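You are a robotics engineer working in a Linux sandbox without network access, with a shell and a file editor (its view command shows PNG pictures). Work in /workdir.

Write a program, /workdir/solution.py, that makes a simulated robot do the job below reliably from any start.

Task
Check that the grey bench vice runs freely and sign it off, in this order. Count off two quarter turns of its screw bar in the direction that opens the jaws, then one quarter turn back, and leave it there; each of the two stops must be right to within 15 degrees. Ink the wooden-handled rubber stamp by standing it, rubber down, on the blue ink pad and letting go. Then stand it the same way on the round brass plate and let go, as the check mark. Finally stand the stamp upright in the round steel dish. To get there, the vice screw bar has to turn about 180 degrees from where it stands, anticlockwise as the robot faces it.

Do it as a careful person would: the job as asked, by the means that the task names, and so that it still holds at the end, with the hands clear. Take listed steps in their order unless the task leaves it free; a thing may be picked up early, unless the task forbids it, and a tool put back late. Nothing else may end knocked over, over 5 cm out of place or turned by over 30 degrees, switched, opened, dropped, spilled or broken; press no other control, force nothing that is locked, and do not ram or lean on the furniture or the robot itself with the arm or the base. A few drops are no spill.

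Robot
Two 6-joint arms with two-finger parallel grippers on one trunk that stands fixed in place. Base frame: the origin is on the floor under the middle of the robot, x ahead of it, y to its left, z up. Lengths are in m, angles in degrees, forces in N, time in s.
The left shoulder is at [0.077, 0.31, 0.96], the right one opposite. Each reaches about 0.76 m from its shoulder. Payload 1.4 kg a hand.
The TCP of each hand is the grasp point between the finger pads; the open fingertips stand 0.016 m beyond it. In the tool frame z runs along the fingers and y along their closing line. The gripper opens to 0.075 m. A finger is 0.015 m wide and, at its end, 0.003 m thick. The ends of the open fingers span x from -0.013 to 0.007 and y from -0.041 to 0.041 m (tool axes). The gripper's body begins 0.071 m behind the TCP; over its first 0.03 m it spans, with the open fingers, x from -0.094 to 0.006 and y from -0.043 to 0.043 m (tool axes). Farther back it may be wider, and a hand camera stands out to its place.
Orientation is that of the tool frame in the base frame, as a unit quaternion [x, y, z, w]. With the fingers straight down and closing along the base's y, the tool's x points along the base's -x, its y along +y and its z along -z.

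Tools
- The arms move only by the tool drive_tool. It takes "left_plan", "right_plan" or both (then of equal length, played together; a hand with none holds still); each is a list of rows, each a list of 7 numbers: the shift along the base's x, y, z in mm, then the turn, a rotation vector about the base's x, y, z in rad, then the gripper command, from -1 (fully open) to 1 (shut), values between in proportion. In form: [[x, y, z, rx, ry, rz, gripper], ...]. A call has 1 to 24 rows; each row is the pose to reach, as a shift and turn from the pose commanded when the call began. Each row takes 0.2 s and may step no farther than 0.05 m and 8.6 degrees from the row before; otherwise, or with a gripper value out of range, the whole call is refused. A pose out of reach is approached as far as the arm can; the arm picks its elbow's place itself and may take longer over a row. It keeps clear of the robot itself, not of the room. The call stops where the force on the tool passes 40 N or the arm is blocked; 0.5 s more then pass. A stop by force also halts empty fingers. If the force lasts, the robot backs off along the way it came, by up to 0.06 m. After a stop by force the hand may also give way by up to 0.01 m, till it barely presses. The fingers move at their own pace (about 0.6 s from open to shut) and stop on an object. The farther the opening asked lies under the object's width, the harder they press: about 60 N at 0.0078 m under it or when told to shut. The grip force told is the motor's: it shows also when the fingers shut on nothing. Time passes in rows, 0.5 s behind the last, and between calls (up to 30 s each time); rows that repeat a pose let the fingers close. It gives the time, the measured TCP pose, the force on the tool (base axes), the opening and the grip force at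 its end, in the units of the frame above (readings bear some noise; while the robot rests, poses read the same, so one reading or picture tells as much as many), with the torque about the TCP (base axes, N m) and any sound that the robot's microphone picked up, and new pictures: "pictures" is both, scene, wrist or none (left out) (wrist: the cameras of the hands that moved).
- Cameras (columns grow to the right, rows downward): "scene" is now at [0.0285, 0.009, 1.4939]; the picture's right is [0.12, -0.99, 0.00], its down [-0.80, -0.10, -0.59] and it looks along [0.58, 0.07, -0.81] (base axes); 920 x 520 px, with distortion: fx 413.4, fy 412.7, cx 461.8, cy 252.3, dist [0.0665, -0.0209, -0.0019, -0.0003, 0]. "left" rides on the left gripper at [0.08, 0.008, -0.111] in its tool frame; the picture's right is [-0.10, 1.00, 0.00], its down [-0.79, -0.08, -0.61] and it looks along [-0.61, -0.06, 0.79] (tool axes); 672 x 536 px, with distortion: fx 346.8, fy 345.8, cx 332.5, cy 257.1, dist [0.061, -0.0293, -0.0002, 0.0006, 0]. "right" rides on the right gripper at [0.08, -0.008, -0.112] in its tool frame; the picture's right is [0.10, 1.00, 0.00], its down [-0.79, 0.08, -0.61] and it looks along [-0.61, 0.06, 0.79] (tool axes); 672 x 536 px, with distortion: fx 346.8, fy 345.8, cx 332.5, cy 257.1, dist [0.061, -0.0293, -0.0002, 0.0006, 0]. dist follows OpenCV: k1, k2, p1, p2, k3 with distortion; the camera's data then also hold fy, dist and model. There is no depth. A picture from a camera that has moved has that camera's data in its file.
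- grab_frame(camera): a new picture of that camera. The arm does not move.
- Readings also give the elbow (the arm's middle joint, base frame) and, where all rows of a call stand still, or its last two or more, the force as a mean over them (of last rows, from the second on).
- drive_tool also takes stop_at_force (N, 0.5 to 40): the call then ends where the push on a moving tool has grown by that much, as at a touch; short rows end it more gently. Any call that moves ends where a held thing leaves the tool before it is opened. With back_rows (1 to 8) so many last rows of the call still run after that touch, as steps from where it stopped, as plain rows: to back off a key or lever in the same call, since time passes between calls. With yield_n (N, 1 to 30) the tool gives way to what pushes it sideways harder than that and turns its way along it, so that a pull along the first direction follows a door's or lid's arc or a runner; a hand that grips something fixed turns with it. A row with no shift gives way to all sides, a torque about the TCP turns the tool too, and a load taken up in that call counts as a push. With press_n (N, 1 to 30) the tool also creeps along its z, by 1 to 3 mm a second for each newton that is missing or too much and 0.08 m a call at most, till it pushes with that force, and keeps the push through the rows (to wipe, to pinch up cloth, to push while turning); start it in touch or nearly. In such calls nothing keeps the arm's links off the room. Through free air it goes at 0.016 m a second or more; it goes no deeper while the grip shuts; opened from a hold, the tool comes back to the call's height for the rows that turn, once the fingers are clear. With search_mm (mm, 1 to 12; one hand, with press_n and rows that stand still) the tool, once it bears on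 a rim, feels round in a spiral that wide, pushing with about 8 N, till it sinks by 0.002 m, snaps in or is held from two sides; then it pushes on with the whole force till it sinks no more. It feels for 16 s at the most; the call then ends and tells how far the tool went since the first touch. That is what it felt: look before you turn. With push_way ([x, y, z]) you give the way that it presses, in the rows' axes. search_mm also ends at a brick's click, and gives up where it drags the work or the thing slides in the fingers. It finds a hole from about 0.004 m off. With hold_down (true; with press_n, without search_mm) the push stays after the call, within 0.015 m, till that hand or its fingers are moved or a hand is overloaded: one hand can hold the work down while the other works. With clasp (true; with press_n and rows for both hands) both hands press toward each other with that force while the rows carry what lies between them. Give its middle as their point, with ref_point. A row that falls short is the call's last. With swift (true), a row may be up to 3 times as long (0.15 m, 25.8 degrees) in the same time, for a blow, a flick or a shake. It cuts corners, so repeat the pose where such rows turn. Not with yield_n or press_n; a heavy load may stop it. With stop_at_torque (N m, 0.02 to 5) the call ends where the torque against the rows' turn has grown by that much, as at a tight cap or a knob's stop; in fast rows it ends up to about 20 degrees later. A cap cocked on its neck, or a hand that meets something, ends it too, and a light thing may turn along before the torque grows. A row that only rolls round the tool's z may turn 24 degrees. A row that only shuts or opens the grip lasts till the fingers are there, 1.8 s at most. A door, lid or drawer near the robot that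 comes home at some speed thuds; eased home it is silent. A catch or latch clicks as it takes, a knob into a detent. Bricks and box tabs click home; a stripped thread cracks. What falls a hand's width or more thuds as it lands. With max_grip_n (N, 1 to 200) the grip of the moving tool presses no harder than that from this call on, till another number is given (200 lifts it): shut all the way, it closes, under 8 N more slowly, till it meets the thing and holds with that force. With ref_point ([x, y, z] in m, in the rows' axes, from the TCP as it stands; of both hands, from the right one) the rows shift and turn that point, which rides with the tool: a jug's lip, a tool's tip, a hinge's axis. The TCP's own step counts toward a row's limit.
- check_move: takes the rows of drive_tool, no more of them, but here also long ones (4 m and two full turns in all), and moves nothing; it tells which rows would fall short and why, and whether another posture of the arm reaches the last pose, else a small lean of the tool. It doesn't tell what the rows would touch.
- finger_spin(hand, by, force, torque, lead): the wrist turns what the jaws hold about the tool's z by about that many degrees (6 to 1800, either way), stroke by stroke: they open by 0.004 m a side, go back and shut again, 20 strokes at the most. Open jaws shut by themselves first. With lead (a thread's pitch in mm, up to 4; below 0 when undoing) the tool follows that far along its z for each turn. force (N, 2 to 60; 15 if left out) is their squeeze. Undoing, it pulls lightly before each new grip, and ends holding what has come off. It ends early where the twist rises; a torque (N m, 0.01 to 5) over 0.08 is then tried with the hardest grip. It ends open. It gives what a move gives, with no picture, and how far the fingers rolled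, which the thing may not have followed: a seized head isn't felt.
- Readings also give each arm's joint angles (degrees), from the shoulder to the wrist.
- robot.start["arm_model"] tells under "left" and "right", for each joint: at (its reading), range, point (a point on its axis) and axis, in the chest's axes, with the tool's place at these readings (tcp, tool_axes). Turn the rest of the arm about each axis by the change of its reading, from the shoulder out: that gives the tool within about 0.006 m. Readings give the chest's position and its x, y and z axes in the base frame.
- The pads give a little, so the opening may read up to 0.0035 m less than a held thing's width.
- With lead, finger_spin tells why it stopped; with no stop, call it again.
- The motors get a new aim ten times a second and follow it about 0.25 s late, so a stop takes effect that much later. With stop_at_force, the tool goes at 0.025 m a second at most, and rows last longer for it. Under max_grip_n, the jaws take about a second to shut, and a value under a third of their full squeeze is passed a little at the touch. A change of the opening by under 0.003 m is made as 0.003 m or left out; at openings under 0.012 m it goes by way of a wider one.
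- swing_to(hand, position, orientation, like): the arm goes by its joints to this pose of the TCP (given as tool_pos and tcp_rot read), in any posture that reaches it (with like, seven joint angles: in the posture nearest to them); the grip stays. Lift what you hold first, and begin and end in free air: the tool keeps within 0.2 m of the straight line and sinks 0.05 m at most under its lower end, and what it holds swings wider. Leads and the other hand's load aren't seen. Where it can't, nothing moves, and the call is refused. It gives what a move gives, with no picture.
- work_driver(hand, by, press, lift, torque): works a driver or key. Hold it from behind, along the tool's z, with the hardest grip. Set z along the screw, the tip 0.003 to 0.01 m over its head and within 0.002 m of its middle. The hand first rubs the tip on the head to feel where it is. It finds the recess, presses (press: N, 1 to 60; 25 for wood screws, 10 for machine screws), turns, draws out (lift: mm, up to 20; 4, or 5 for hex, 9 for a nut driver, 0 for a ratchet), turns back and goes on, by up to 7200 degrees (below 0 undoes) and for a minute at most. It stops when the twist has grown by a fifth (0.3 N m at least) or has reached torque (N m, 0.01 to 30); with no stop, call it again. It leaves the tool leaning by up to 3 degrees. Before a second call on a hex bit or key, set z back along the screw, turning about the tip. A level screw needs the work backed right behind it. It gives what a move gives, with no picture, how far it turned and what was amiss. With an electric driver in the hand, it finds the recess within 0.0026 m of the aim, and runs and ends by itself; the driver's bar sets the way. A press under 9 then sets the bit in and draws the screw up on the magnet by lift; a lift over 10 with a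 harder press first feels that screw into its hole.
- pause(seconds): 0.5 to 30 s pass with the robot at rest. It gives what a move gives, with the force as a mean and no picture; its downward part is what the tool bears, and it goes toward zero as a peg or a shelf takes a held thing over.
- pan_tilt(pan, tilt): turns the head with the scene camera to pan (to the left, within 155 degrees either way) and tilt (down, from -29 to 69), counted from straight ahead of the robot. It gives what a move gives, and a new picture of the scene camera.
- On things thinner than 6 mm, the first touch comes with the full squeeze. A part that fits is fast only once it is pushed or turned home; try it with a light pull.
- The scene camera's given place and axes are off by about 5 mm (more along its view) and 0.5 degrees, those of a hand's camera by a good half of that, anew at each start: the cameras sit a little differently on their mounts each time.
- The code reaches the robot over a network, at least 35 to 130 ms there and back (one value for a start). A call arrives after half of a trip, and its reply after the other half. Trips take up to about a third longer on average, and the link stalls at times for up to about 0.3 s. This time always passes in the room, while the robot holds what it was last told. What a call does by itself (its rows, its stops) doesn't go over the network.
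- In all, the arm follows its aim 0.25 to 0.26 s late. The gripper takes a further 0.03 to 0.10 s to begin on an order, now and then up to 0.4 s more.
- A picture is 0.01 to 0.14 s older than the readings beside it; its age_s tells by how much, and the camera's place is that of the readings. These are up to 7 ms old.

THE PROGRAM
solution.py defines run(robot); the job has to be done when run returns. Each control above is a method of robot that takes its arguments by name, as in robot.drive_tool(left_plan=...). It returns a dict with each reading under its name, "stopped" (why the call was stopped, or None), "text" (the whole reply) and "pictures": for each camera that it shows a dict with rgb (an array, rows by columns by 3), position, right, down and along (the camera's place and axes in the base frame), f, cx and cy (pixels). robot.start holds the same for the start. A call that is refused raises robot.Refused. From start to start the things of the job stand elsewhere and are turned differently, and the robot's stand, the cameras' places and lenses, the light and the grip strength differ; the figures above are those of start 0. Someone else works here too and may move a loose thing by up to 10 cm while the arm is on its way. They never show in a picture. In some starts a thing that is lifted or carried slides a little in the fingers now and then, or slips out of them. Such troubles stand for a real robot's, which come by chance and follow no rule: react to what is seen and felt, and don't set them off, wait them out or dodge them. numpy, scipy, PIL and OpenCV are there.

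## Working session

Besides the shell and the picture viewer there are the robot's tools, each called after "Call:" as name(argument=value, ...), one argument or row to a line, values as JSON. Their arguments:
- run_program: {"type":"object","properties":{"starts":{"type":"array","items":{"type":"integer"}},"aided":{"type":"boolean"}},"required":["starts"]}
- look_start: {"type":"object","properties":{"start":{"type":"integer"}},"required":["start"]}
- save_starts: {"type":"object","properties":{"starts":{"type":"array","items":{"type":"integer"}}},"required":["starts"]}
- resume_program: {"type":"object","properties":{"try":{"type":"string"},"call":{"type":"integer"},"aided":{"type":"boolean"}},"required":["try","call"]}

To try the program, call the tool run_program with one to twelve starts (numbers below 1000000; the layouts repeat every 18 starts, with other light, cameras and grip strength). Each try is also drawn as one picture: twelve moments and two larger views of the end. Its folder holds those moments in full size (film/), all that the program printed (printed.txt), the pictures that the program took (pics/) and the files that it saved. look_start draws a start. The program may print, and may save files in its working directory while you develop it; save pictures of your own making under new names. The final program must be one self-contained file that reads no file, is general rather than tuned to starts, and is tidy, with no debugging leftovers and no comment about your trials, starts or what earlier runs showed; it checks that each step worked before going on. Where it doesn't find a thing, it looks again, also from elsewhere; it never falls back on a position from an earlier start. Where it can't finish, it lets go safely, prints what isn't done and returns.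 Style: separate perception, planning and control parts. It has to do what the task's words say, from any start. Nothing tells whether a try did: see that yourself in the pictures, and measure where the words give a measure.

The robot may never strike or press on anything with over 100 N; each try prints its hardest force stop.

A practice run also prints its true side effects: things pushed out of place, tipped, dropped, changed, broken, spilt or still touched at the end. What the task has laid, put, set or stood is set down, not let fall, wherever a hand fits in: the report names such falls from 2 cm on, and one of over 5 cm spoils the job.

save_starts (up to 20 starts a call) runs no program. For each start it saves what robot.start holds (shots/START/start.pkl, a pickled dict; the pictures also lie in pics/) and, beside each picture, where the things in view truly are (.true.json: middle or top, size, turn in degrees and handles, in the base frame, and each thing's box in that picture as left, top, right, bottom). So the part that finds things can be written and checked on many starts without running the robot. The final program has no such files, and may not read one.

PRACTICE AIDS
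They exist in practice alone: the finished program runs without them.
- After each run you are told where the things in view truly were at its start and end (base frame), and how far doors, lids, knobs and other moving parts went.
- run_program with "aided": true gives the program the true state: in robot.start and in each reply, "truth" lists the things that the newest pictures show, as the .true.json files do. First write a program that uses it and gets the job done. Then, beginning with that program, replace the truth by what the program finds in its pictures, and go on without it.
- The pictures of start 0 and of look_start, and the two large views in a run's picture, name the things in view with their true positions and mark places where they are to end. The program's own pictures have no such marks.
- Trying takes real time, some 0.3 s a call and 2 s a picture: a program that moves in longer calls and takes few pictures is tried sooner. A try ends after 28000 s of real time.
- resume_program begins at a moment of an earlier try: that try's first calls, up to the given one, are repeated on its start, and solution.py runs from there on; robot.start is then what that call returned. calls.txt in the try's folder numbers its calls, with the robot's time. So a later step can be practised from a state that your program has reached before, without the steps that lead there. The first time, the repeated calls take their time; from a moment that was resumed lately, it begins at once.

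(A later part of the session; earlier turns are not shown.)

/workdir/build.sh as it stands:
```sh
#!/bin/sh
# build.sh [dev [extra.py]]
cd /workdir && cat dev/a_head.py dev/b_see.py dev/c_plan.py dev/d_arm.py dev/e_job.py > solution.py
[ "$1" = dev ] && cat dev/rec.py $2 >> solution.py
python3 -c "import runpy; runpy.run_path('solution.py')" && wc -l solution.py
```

```bash
cd /workdir && ./build.sh && wc -l solution.py && cat dev/a_head.py dev/b_see.py
```

```text
1150 solution.py
1150 solution.py
"""Check the bench vice and sign it off with the rubber stamp.

The vice's screw bar is pinched at one end and cranked half a turn anticlockwise and a
quarter turn back. The stamp is then stood on the ink pad, on the brass plate and in the
steel dish. The head camera finds the things; the hand cameras guide every grasp and
every setting down. Lengths are in metres and angles in degrees, in the base frame.
"""
from contextlib import suppress
from dataclasses import dataclass, field, replace

import cv2
import numpy as np
from scipy.spatial import cKDTree
from scipy.spatial.transform import Rotation

# ======================================================================================
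# The things of the job
# ======================================================================================

BENCH_Z = 0.85
WORK_AREA = ((0.28, 0.86), (-0.62, 0.42))        # x and y limits of the search

HUB_Z = BENCH_Z + 0.046                          # axis of the vice screw
BAR_BALL = 0.076                                 # from the hub to the middle of an end ball
BENCH_CORNER = (0.065, 0.10)                     # the bench's front left corner, from the hub

KNOB_Z = 0.062                                   # from the stamp's rubber to its knob's middle
STAMP_RADIUS = 0.035                             # of the circle round its block

PAD_RADIUS, PAD_Z = 0.125, BENCH_Z + 0.014       # the radius takes in the open lid
PLATE_RADIUS, PLATE_Z = 0.050, BENCH_Z + 0.009
DISH_RADIUS, DISH_RIM_Z, DISH_FLOOR_Z = 0.074, BENCH_Z + 0.042, BENCH_Z + 0.014

UP = np.array([0.0, 0.0, 1.0])


class Trouble(Exception):
    """A step did not work; the message says which."""


# ======================================================================================
# Geometry
# ======================================================================================

def unit(v):
    v = np.asarray(v, float)
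    return v / np.maximum(np.linalg.norm(v, axis=-1, keepdims=True), 1e-12)


def turn(vector):
    """Rotation matrix of a rotation vector in radians."""
    return Rotation.from_rotvec(vector).as_matrix()


def turn_of(matrix):
    return Rotation.from_matrix(matrix).as_rotvec()


def about(axis, degrees):
    return turn(np.radians(degrees)[..., None] * np.asarray(axis, float))


def wrap(degrees, period=360.0):
    return (degrees + period / 2) % period - period / 2


def tool_axes(heading, tilt):
    """Fingers tilted from straight down toward a heading, their closing line level."""
    return about(UP, heading) @ about([0, -1, 0], tilt) @ np.diag([-1.0, 1.0, -1.0])


@dataclass(frozen=True)
class Pose:
    """A place p and axes R (as columns). Either may be a stack of several."""
    p: np.ndarray
    R: np.ndarray = field(default_factory=lambda: np.eye(3))

    def __matmul__(self, other):
        return Pose(self.p + self.R @ other.p, self.R @ other.R)

    def inverse(self):
        return Pose(-self.R.T @ self.p, self.R.T)

    def carry(self, points):
        """Points of this frame, in the frame that it stands in."""
        return self.p + np.asarray(points, float) @ self.R.T

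    def shifted(self, by):
        return Pose(self.p + by, self.R)

    def backed(self, distance):
        return Pose(self.p - distance * self.R[..., 2], self.R)

    def toward(self, other, share):
        return Pose(self.p + share * (other.p - self.p),
                    turn(share * turn_of(other.R @ self.R.T)) @ self.R)

    def distance(self, other):
        """How far two poses are apart; a turn counts by what it does at 5 cm."""
        return max(np.linalg.norm(self.p - other.p), 0.05 * np.linalg.norm(turn_of(other.R @ self.R.T)))

    @property
    def yaw(self):
        return float(np.degrees(np.arctan2(self.R[1, 0] - self.R[0, 1], self.R[0, 0] + self.R[1, 1])))

    @property
    def lean(self):
        return float(np.degrees(np.arccos(np.clip(self.R[2, 2], -1, 1))))


def standing(x, y, z, yaw=0.0):
    return Pose(np.array([x, y, z], float), about(UP, yaw))


@dataclass
class Layout:
    """Where the things are. Pad, plate and dish are given by the surface to stand on."""
    vice: Pose = None
    bar: float = None                # the screw bar's angle, anticlockwise from level
    stamp: Pose = None
    pad: Pose = None
    plate: Pose = None
    dish: Pose = None
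    bare: np.ndarray = None          # spots of the bench with room for the stamp
    clutter: cKDTree = None          # x and y of whatever else is on the bench
    missed: tuple = ()               # places of the stamp and tool axes at which a grasp failed


# ======================================================================================
# Perception
# ======================================================================================

# Hue and its tolerance in degrees, and the saturation from which a pixel counts in full.
COLOURS = {"wood": (48.0, 16.0, 0.45), "brass": (80.0, 30.0, 0.40), "felt": (-115.0, 30.0, 0.42)}


class View:
    """One picture without its distortion and colour cast, and the edges in it.

    Places and directions in the picture are complex numbers: column + 1j * row.
    """

    def __init__(self, picture):
        self.lens = np.array([[picture["f"], 0, picture["cx"]], [0, picture["fy"], picture["cy"]], [0, 0, 1]])
        axes = Rotation.from_matrix(np.column_stack([picture["right"], picture["down"], picture["along"]]))
        self.camera = Pose(np.array(picture["position"], float), axes.as_matrix())
        height, width = picture["rgb"].shape[:2]
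        columns, rows = cv2.initUndistortRectifyMap(self.lens, np.array(picture["dist"], float), None,
                                                    self.lens, (width, height), cv2.CV_32FC1)
        self.valid = (np.abs(columns - width / 2) < width / 2 - 3) & (np.abs(rows - height / 2) < height / 2 - 3)
        self.valid[[0, -1]] = self.valid[:, [0, -1]] = False
        rgb = cv2.remap(picture["rgb"].astype(np.float32), columns, rows, cv2.INTER_LINEAR, None, cv2.BORDER_REPLICATE)
        rgb = cv2.GaussianBlur(rgb, (0, 0), 0.7)
        grey = rgb.mean(-1)
        red, green, blue = np.moveaxis(np.minimum((rgb + 10) * self.white_balance(rgb), 265), -1, 0)
        tint = (red - green + 1j * (green - blue)) / (np.minimum(grey, 80) + 10)
        self.cues = {"light": 2 * np.log(grey + 25)}
        for name, (hue, tolerance, full) in COLOURS.items():
            off = wrap(np.degrees(np.angle(tint)) - hue) / tolerance
            self.cues[name] = np.clip(np.abs(tint) / full * 1.5 - 0.5, 0, 1) * np.clip(1.5 - 1.5 * off ** 2, 0, 1)
        self.fields = {}

    def white_balance(self, rgb):
        """Gains for red, green and blue that make the bench top grey."""
        spots = self.project(grid(np.arange(0.42, 0.9, 0.004), np.arange(-0.6, 0.4, 0.004), [BENCH_Z]))
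        colours = self.read(rgb, spots[self.read(self.valid, spots)])
        tints = np.log((colours + 10) / (colours[:, 1:2] + 10))
        weights = np.clip(colours.mean(1) - 20, 0, 80) * (colours.max(1) < 245)
        cast = np.zeros(3)
        for width in (0.2, 0.12, 0.08, 0.06):
            near = weights * np.exp(-np.sum(((tints - cast) / width) ** 2, 1))
            cast = near @ tints / (near.sum() + 1e-6)
        return np.exp(cast.max() - cast)

    def project(self, points):
        seen = (points - self.camera.p) @ (self.camera.R @ self.lens.T)
        return (seen[..., 0] + 1j * seen[..., 1]) / np.maximum(seen[..., 2], 0.01)

    def scale(self, place):
        """Pixels to the metre at a place."""
        return self.lens[0, 0] / max((place - self.camera.p) @ self.camera.R[:, 2], 0.05)

    @staticmethod
    def read(image, spots):
        return image[np.clip(spots.imag + 0.5, 0, image.shape[0] - 1).astype(np.int32),
                     np.clip(spots.real + 0.5, 0, image.shape[1] - 1).astype(np.int32)]

    def hide(self, parts):
        """Disregard what these convex bodies cover."""
        covered = np.zeros(self.valid.shape, np.uint8)
        for part in parts:
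            spots = self.project(part)
            cv2.fillConvexPoly(covered, cv2.convexHull(np.column_stack([spots.real, spots.imag]).astype(np.int32)), 1)
        self.valid &= cv2.dilate(covered, np.ones((7, 7), np.uint8)) == 0
        self.fields = {}

    def edges(self, cue, blur, spots, normals):
        """How clearly an edge with these outward normals lies at these spots, from -1 to 1.

        A named cue has to fall outward; the cue None takes any edge or line of brightness.
        """
        blur = max(round(2 * blur) / 2, 0.5)
        if (cue, blur) not in self.fields:
            share = cv2.GaussianBlur(self.valid.astype(np.float32), (0, 0), blur) + 1e-6

            def smooth(image):
                return cv2.GaussianBlur((image * self.valid).astype(np.float32), (0, 0), blur) / share

            down, right = np.gradient(smooth(self.cues[cue]) if cue else self.cues["light"])
            slope = -(right + 1j * down)
            if cue:
                slope *= 2.5 * np.hypot(blur, 1)
                field = slope / np.hypot(np.abs(slope), 0.5)
            else:
                twice = slope ** 2
                field = (smooth(twice.real) + 1j * smooth(twice.imag)) / (smooth(np.abs(twice)) + 0.02 / blur)
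            self.fields[cue, blur] = field * self.valid
        return (self.read(self.fields[cue, blur], spots) * np.conj(normals if cue else normals ** 2)).real


def grid(xs, ys, zs):
    return np.stack(np.meshgrid(xs, ys, zs, indexing="ij"), -1).reshape(-1, 3)


def box(x, y, z):
    return grid(x, y, z).astype(float)


def lathe(profile, axis=2, sides=24):
    """Points of a round body; the profile lists pairs of place along the axis and radius."""
    angles = np.arange(sides) * 2 * np.pi / sides
    rings = [np.column_stack([radius * np.cos(angles), radius * np.sin(angles), np.full(sides, at)])
             for at, radius in profile]
    return np.roll(np.concatenate(rings), axis + 1, axis=1)


@dataclass
class Shape:
    """Convex parts, given by their points, whose joint silhouette stands out by a cue.

    Only the stretches of the silhouette between the two heights count.
    """
    cue: str
    parts: list
    heights: tuple = (-np.inf, np.inf)

    def outline(self, view, pose, step):
        """Points of the silhouette, step pixels apart, in the thing's frame; and their normals."""
        rims = []
        for part in self.parts:
            spots = view.project(pose.carry(part))
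            order = cv2.convexHull(np.column_stack([spots.real, spots.imag]).astype(np.float32), returnPoints=False)[:, 0]
            sides = np.roll(spots[order], -1) - spots[order]
            rims.append((part[order], spots[order], np.abs(sides), -1j * sides / (np.abs(sides) + 1e-9)))
        points, normals = [], []
        for index, (corners, _, lengths, outward) in enumerate(rims):
            ends = np.cumsum(lengths)
            at = np.arange(step / 2, ends[-1], step)
            side = np.searchsorted(ends, at)
            share = ((ends[side] - at) / lengths[side])[:, None]
            along = share * corners[side] + (1 - share) * np.roll(corners, -1, 0)[side]
            spots = view.project(pose.carry(along))
            free = (along[:, 2] > self.heights[0]) & (along[:, 2] < self.heights[1])
            for _, others, _, faces in rims[:index] + rims[index + 1:]:
                free &= ((spots[:, None] + outward[side, None] - others) * np.conj(faces)).real.max(1) > 0
            points.append(along[free])
            normals.append(outward[side][free])
        return np.concatenate(points), np.concatenate(normals)


@dataclass
class Match:
    pose: Pose
    score: float


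def search(view, shapes, poses, shifts, step, keep=1):
    """The best matches among the given poses, each tried at all of the shifts."""
    matches = []
    for pose in poses:
        blur, scores, total = 0.6 * step * view.scale(pose.p), 0.0, 0
        for shape in shapes:
            points, normals = shape.outline(view, pose, 2 * blur)
            spots = view.project(pose.carry(points) + shifts[:, None])
            scores, total = scores + view.edges(shape.cue, blur, spots, normals).sum(1), total + len(points)
        matches.append(Match(pose.shifted(shifts[np.argmax(scores)]), scores.max() / total))
    return sorted(matches, key=lambda match: -match.score)[:keep]


def refine(view, shapes, pose, expected, spread, reach):
    """Draw the outlines onto the edges near them.

    The pose is held to the expected one by its spread: x, y, z and the turns about them.
    """
    spread = np.array([*spread[:3], *np.radians(spread[3:])])
    scale, ticks = view.scale(pose.p), np.linspace(-1, 1, 15)
    for width in np.geomspace(max(reach * scale, 4.0), max(0.0015 * scale, 2.5), 12):
        stiffness = np.diag(spread ** -2.0)
        pull = stiffness @ np.r_[expected.p - pose.p, turn_of(expected.R @ pose.R.T)]
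        clear = []
        for shape in shapes:
            points, normals = shape.outline(view, pose, max(0.0015 * scale, 1.5))
            places = pose.carry(points)
            spots = view.project(places)
            found = view.edges(shape.cue, width / 5, spots[:, None] + width * ticks * normals[:, None], normals[:, None])
            votes = np.maximum(found, 0) ** 8 * np.exp(-2 * ticks ** 2) + 1e-12
            offsets = width * (votes @ ticks) / votes.sum(1)
            trust = votes.max(1) ** 0.25 / (1 + (2.5 * offsets / width) ** 2) / (10 * width)
            nudges = [np.broadcast_to(axis, places.shape) for axis in np.eye(3)] + \
                     [np.cross(axis, places - pose.p) for axis in np.eye(3)]
            slopes = np.array([((view.project(places + 1e-4 * nudge) - spots) * np.conj(normals)).real / 1e-4
                               for nudge in nudges])
            stiffness += (slopes * trust) @ slopes.T
            pull += (slopes * trust) @ offsets
            clear.append(found[:, 3:-3].max(1)[view.read(view.valid, spots)])
        change = np.linalg.solve(stiffness, pull)
        pose = Pose(pose.p + change[:3], turn(change[3:]) @ pose.R)
    clear = np.concatenate(clear)
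    return Match(pose, float(np.maximum(clear, 0).sum() / max(len(clear), 50)))


def rounded_block(half_length, half_width, bottom, top, edge):
    return np.concatenate([box([-half_length + a, half_length - a], [-half_width + b, half_width - b], [bottom + c, top - c])
                           for a, b, c in ((0, edge, edge), (edge, 0, edge), (edge, edge, 0))])


STAMP_PARTS = [
    rounded_block(0.0302, 0.0147, 0.004, 0.0174, 0.002), lathe([(0.0174, 0.0084), (0.0358, 0.0067)]),
    lathe([(0.0358, 0.0067), (0.0538, 0.0136), (0.0595, 0.0153), (0.0690, 0.0137), (0.0741, 0.0067), (0.0764, 0.001)])]
STAMP = [Shape("wood", STAMP_PARTS), Shape("light", STAMP_PARTS, (-1, 0.0065)),
         Shape(None, [box([-0.0295, 0.0295], [-0.014, 0.014], [0.0167]), *STAMP_PARTS[1:]])]
STAMP_HULL = [box([-0.0305, 0.0305], [-0.015, 0.015], [0, 0.0174]), *STAMP_PARTS[1:]]
PAD = [Shape("felt", [box([-0.0492, 0.0492], [-0.0305, 0.0305], [0])])]
PLATE = [Shape("brass", [lathe([(0, 0.0495), (-0.006, 0.0495)], sides=48)])]
DISH = [Shape(None, [lathe([(0.027, DISH_RADIUS)], sides=48)]), Shape("light", [lathe([(0, 0.0617)], sides=48)])]
VICE_PARTS = [
    np.concatenate([box([0.018], [-0.0365, 0.0365], [-0.02, 0.0335]), box([0.0395, 0.07], [-0.0365, 0.0365], [-0.02, 0.078])]),
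    box([0.0625, 0.1005], [-0.0735, 0.0735], [0.0535, 0.078]),
    box([0.09, 0.111], [-0.04, 0.04], [-0.02, 0.078]), box([0.09, 0.1805], [-0.036, 0.036], [-0.02, 0.033]),
    np.concatenate([box([0.086, 0.182], [-0.083, 0.083], [-0.046, -0.031]), box([0.074, 0.194], [-0.071, 0.071], [-0.046, -0.031])])]
HUB = lathe([(-0.013, 0.0135), (0.018, 0.0135)], 0)
ROD = lathe([(0.016, 0.004), (0.071, 0.004)], 1, 12)
BALL = lathe([(0.071, 0.003), (0.0745, 0.0056), (0.078, 0.0056), (0.083, 0.001)], 1, 12)
VICE = [Shape(None, VICE_PARTS, (-0.015, 1)), Shape(None, VICE_PARTS, (-1, -0.025)),
        Shape(None, [box([0.0395], [-0.0365, 0.0365], [0.0779, 0.078])]), Shape(None, [HUB])]
BENCH_EDGE = [Shape(None, [box([0.0695, 0.07], [-0.26, -0.09], [BENCH_Z - HUB_Z])])]


def finger_parts(gap):
    """The two fingers in the tool frame, with a little to spare."""
    finger = np.concatenate([box([-0.014, 0.008], [-0.001, 0.006], [0.018]), box([-0.06, 0.008], [-0.001, 0.044], [-0.065])])
    return [(finger + [0, gap / 2, 0]) * [1, side, 1] for side in (1, -1)]


def bar_shape(angle):
    """The screw bar in the vice's frame, turned anticlockwise from level."""
    spun = Pose(np.zeros(3), about([-1, 0, 0], angle))
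    return [Shape(None, [spun.carry(part * [1, end, 1]) for part in (ROD, BALL) for end in (1, -1)])]


# The surfaces that the stamp is stood on: looks, height, and the turns that tell apart.
SURFACES = {"pad": (PAD, PAD_Z, np.arange(0.0, 180.0, 12.0)),
            "plate": (PLATE, PLATE_Z, [0.0]), "dish": (DISH, DISH_FLOOR_Z, [0.0])}

# How far a thing may be from its expected pose: along x, y and z, and turned about them.
RESTING = (0.02, 0.02, 0.0005, 0.3, 0.3, 30.0)
LOOSELY = (0.012, 0.012, 0.012, 6.0, 6.0, 6.0)
ROUGHLY = (0.010, 0.010, 0.008, 3.5, 3.5, 10.0)
CLOSELY = (0.004, 0.004, 0.004, 3.0, 3.0, 4.0)


def find_on_bench(view, shapes, poses, area, step):
    """The best match anywhere in an area for a thing that rests in one of these poses."""
    places = grid(*(np.arange(*limits, step) for limits in area), [0])
    if shapes[0].cue in COLOURS:
        heart = poses[0].p + poses[0].R[2] @ np.concatenate(shapes[0].parts).mean(0) * UP
        coloured = cv2.blur(view.cues[shapes[0].cue], (int(0.05 * view.scale(heart + places.mean(0))),) * 2)
        places = places[view.read(coloured, view.project(places + heart)) > 0.1]
    tiles = np.floor(places[:, 0] / 0.18) + 100 * np.floor(places[:, 1] / 0.18)
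    matches = []
    for tile in np.unique(tiles):
        middle = places[tiles == tile].mean(0)
        matches += search(view, shapes, [pose.shifted(middle) for pose in poses], places[tiles == tile] - middle, step, 2)
    matches = sorted(matches, key=lambda match: -match.score)[:4]
    return max((refine(view, shapes, match.pose, match.pose, RESTING, step) for match in matches),
               key=lambda match: match.score, default=Match(poses[0], 0.0))


def find_near(view, shapes, expected, spread, turns):
    """The best match near an expected pose, as the camera sees it."""
    step, reach, ray = 0.003, 3.5 * spread[0], unit(expected.p - view.camera.p)
    across = np.arange(-reach, reach + step / 2, step)
    sideways = unit(np.cross(ray, UP))
    shifts = grid(across, across, [0]) @ np.array([sideways, np.cross(ray, sideways), ray])
    poses = [Pose(expected.p + depth * spread[0] * ray, turn(np.radians(vector)) @ expected.R)
             for vector in turns for depth in (-2, -1, 0, 1, 2)]
    matches = [refine(view, shapes, match.pose, expected, spread, 0.005)
               for match in search(view, shapes, poses, shifts, step, keep=5)]
    return max(matches, key=lambda match: match.score - 0.01 * np.sum(((match.pose.p - expected.p) / spread[:3]) ** 2))


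def locate(view, shapes, expected, spread, least):
    """The pose of a thing in a close view; None unless it shows clearly where it is expected."""
    axes = np.diag(spread[3:])[np.array(spread[3:]) > 3]
    turns = 1.5 * np.concatenate([np.zeros((1, 3)), axes, -axes])
    match = find_near(view, shapes, expected, spread, turns)
    if np.linalg.norm(match.pose.p - expected.p) > 1.5 * spread[0]:
        match = find_near(view, shapes, Pose(match.pose.p, expected.R), spread, turns)
    near = np.linalg.norm(match.pose.p - expected.p) < 4 * spread[0]
    return match.pose if near and match.score > least else None


def bar_angle(view, vice, expected, within):
    """The bar's angle near an expected one, and by how much it stands out from all others."""
    angles = expected + np.arange(-within, within + 0.5, 1.0)
    scores = np.array([search(view, bar_shape(angle), [vice], np.zeros((1, 3)), 0.0025)[0].score for angle in angles])
    scores = np.maximum(scores - np.median(scores), 1e-6)
    off = np.abs(wrap(angles - angles[np.argmax(scores)], 180))
    return float(np.average(angles[off < 8], weights=scores[off < 8] ** 2)), scores.max() - scores[off > 14].max()


def locate_bar(view, vice, expected):
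    """The vice's pose and the bar's angle in a close view; None if they don't show clearly."""
    for _ in range(3):
        match = max((find_near(view, VICE + BENCH_EDGE + bar_shape(expected + off), vice, LOOSELY, grid([-4, 0, 4], [0], [0]))
                     for off in (-6, -2, 2, 6)), key=lambda match: match.score)
        angle, lead = bar_angle(view, match.pose, expected, 45)
        if abs(angle - expected) < 7:
            return (match.pose, angle) if match.score > 0.38 and lead > 0.1 else None
        expected = angle
    return None


def survey_vice(view):
    """The vice and its bar's angle by name, if the head camera sees them."""
    poses, found = [standing(0, 0, HUB_Z, yaw) for yaw in (-8.0, 0.0, 8.0)], []
    for shapes in (VICE, VICE + bar_shape(0.0)):
        pose = find_on_bench(view, shapes, poses, WORK_AREA, 0.008).pose
        angle = bar_angle(view, pose, 80.0, 89)[0]
        found.append((refine(view, VICE + bar_shape(angle), pose, pose, RESTING, 0.004), angle))
    match, angle = max(found, key=lambda pair: pair[0].score)
    return {"vice": match.pose, "bar": bar_angle(view, match.pose, angle, 30)[0]} if match.score > 0.54 else {}


def survey_bench(view, known):
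    """The loose things that the head camera sees, by name, and the room between them."""
    corner = known.vice.p[:2] + BENCH_CORNER
    area, found = ((corner[0], WORK_AREA[0][1]), (WORK_AREA[1][0], corner[1])), {}
    for name, (shapes, height, yaws) in SURFACES.items():
        match = find_on_bench(view, shapes, [standing(0, 0, height, yaw) for yaw in yaws], area, 0.005)
        if match.score > 0.55:
            found[name] = match.pose
    surfaces = [found.get(name, getattr(known, name)) for name in SURFACES]
    surfaces = [surface for surface in surfaces if surface is not None]
    poses = [standing(0, 0, PLATE_Z, yaw) for yaw in np.arange(0.0, 180.0, 15.0)]
    match = find_on_bench(view, STAMP[:1], poses, area, 0.004)
    stamp = rest_on(view, match.pose, surfaces)
    if surfaces and match.score > (0.6 if stamp.p[2] < BENCH_Z + 0.001 else 0.5):
        view.hide([stamp.carry(part) for part in STAMP_HULL])
        found["stamp"] = stamp
        found["bare"], found["clutter"] = map_bench(view, area, surfaces + [known.vice.shifted([0.11, 0, 0])])
    return found


def rest_on(view, stamp, surfaces):
    """Slide a stamp along the line of sight onto the surface that it stands on, or the bench."""
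    ray = (stamp.p - view.camera.p) / (stamp.p[2] - view.camera.p[2])
    for surface in surfaces:
        rested = stamp.shifted((surface.p[2] - stamp.p[2]) * ray)
        if np.linalg.norm(rested.p - surface.p) < 0.05:
            return rested
    return stamp.shifted((BENCH_Z - stamp.p[2]) * ray)


def map_bench(view, area, things):
    """Spots of the bench that have room for the stamp, and the clutter apart from known things."""
    step = 0.002
    xs, ys = (np.arange(*limits, step) for limits in area)
    places = grid(xs, ys, [BENCH_Z]).reshape(len(xs), len(ys), 3)
    edged = np.hypot(*np.gradient(cv2.GaussianBlur(view.cues["light"], (0, 0), 1.0))) > 0.13
    plain = ~view.read(edged & view.valid, view.project(places))
    plain[[0, -1]] = plain[:, [0, -1]] = False
    apart = np.min([np.linalg.norm((places - thing.p)[..., :2], axis=-1) for thing in things], 0)
    patches = cv2.connectedComponents(plain.astype(np.uint8), connectivity=4)[1]
    bench = plain & np.isin(patches, patches[apart < 0.07])
    room = step * cv2.distanceTransform(bench.astype(np.uint8), cv2.DIST_L2, 5)
    bare = (room > STAMP_RADIUS + 0.015) & (apart < 0.2)
    clutter = ~bench & (apart > 0.13) & (places[..., 0] > xs[0] + 0.04)
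    return places[::10, ::10][bare[::10, ::10]], cKDTree(places[::3, ::3][clutter[::3, ::3]][:, :2])
```

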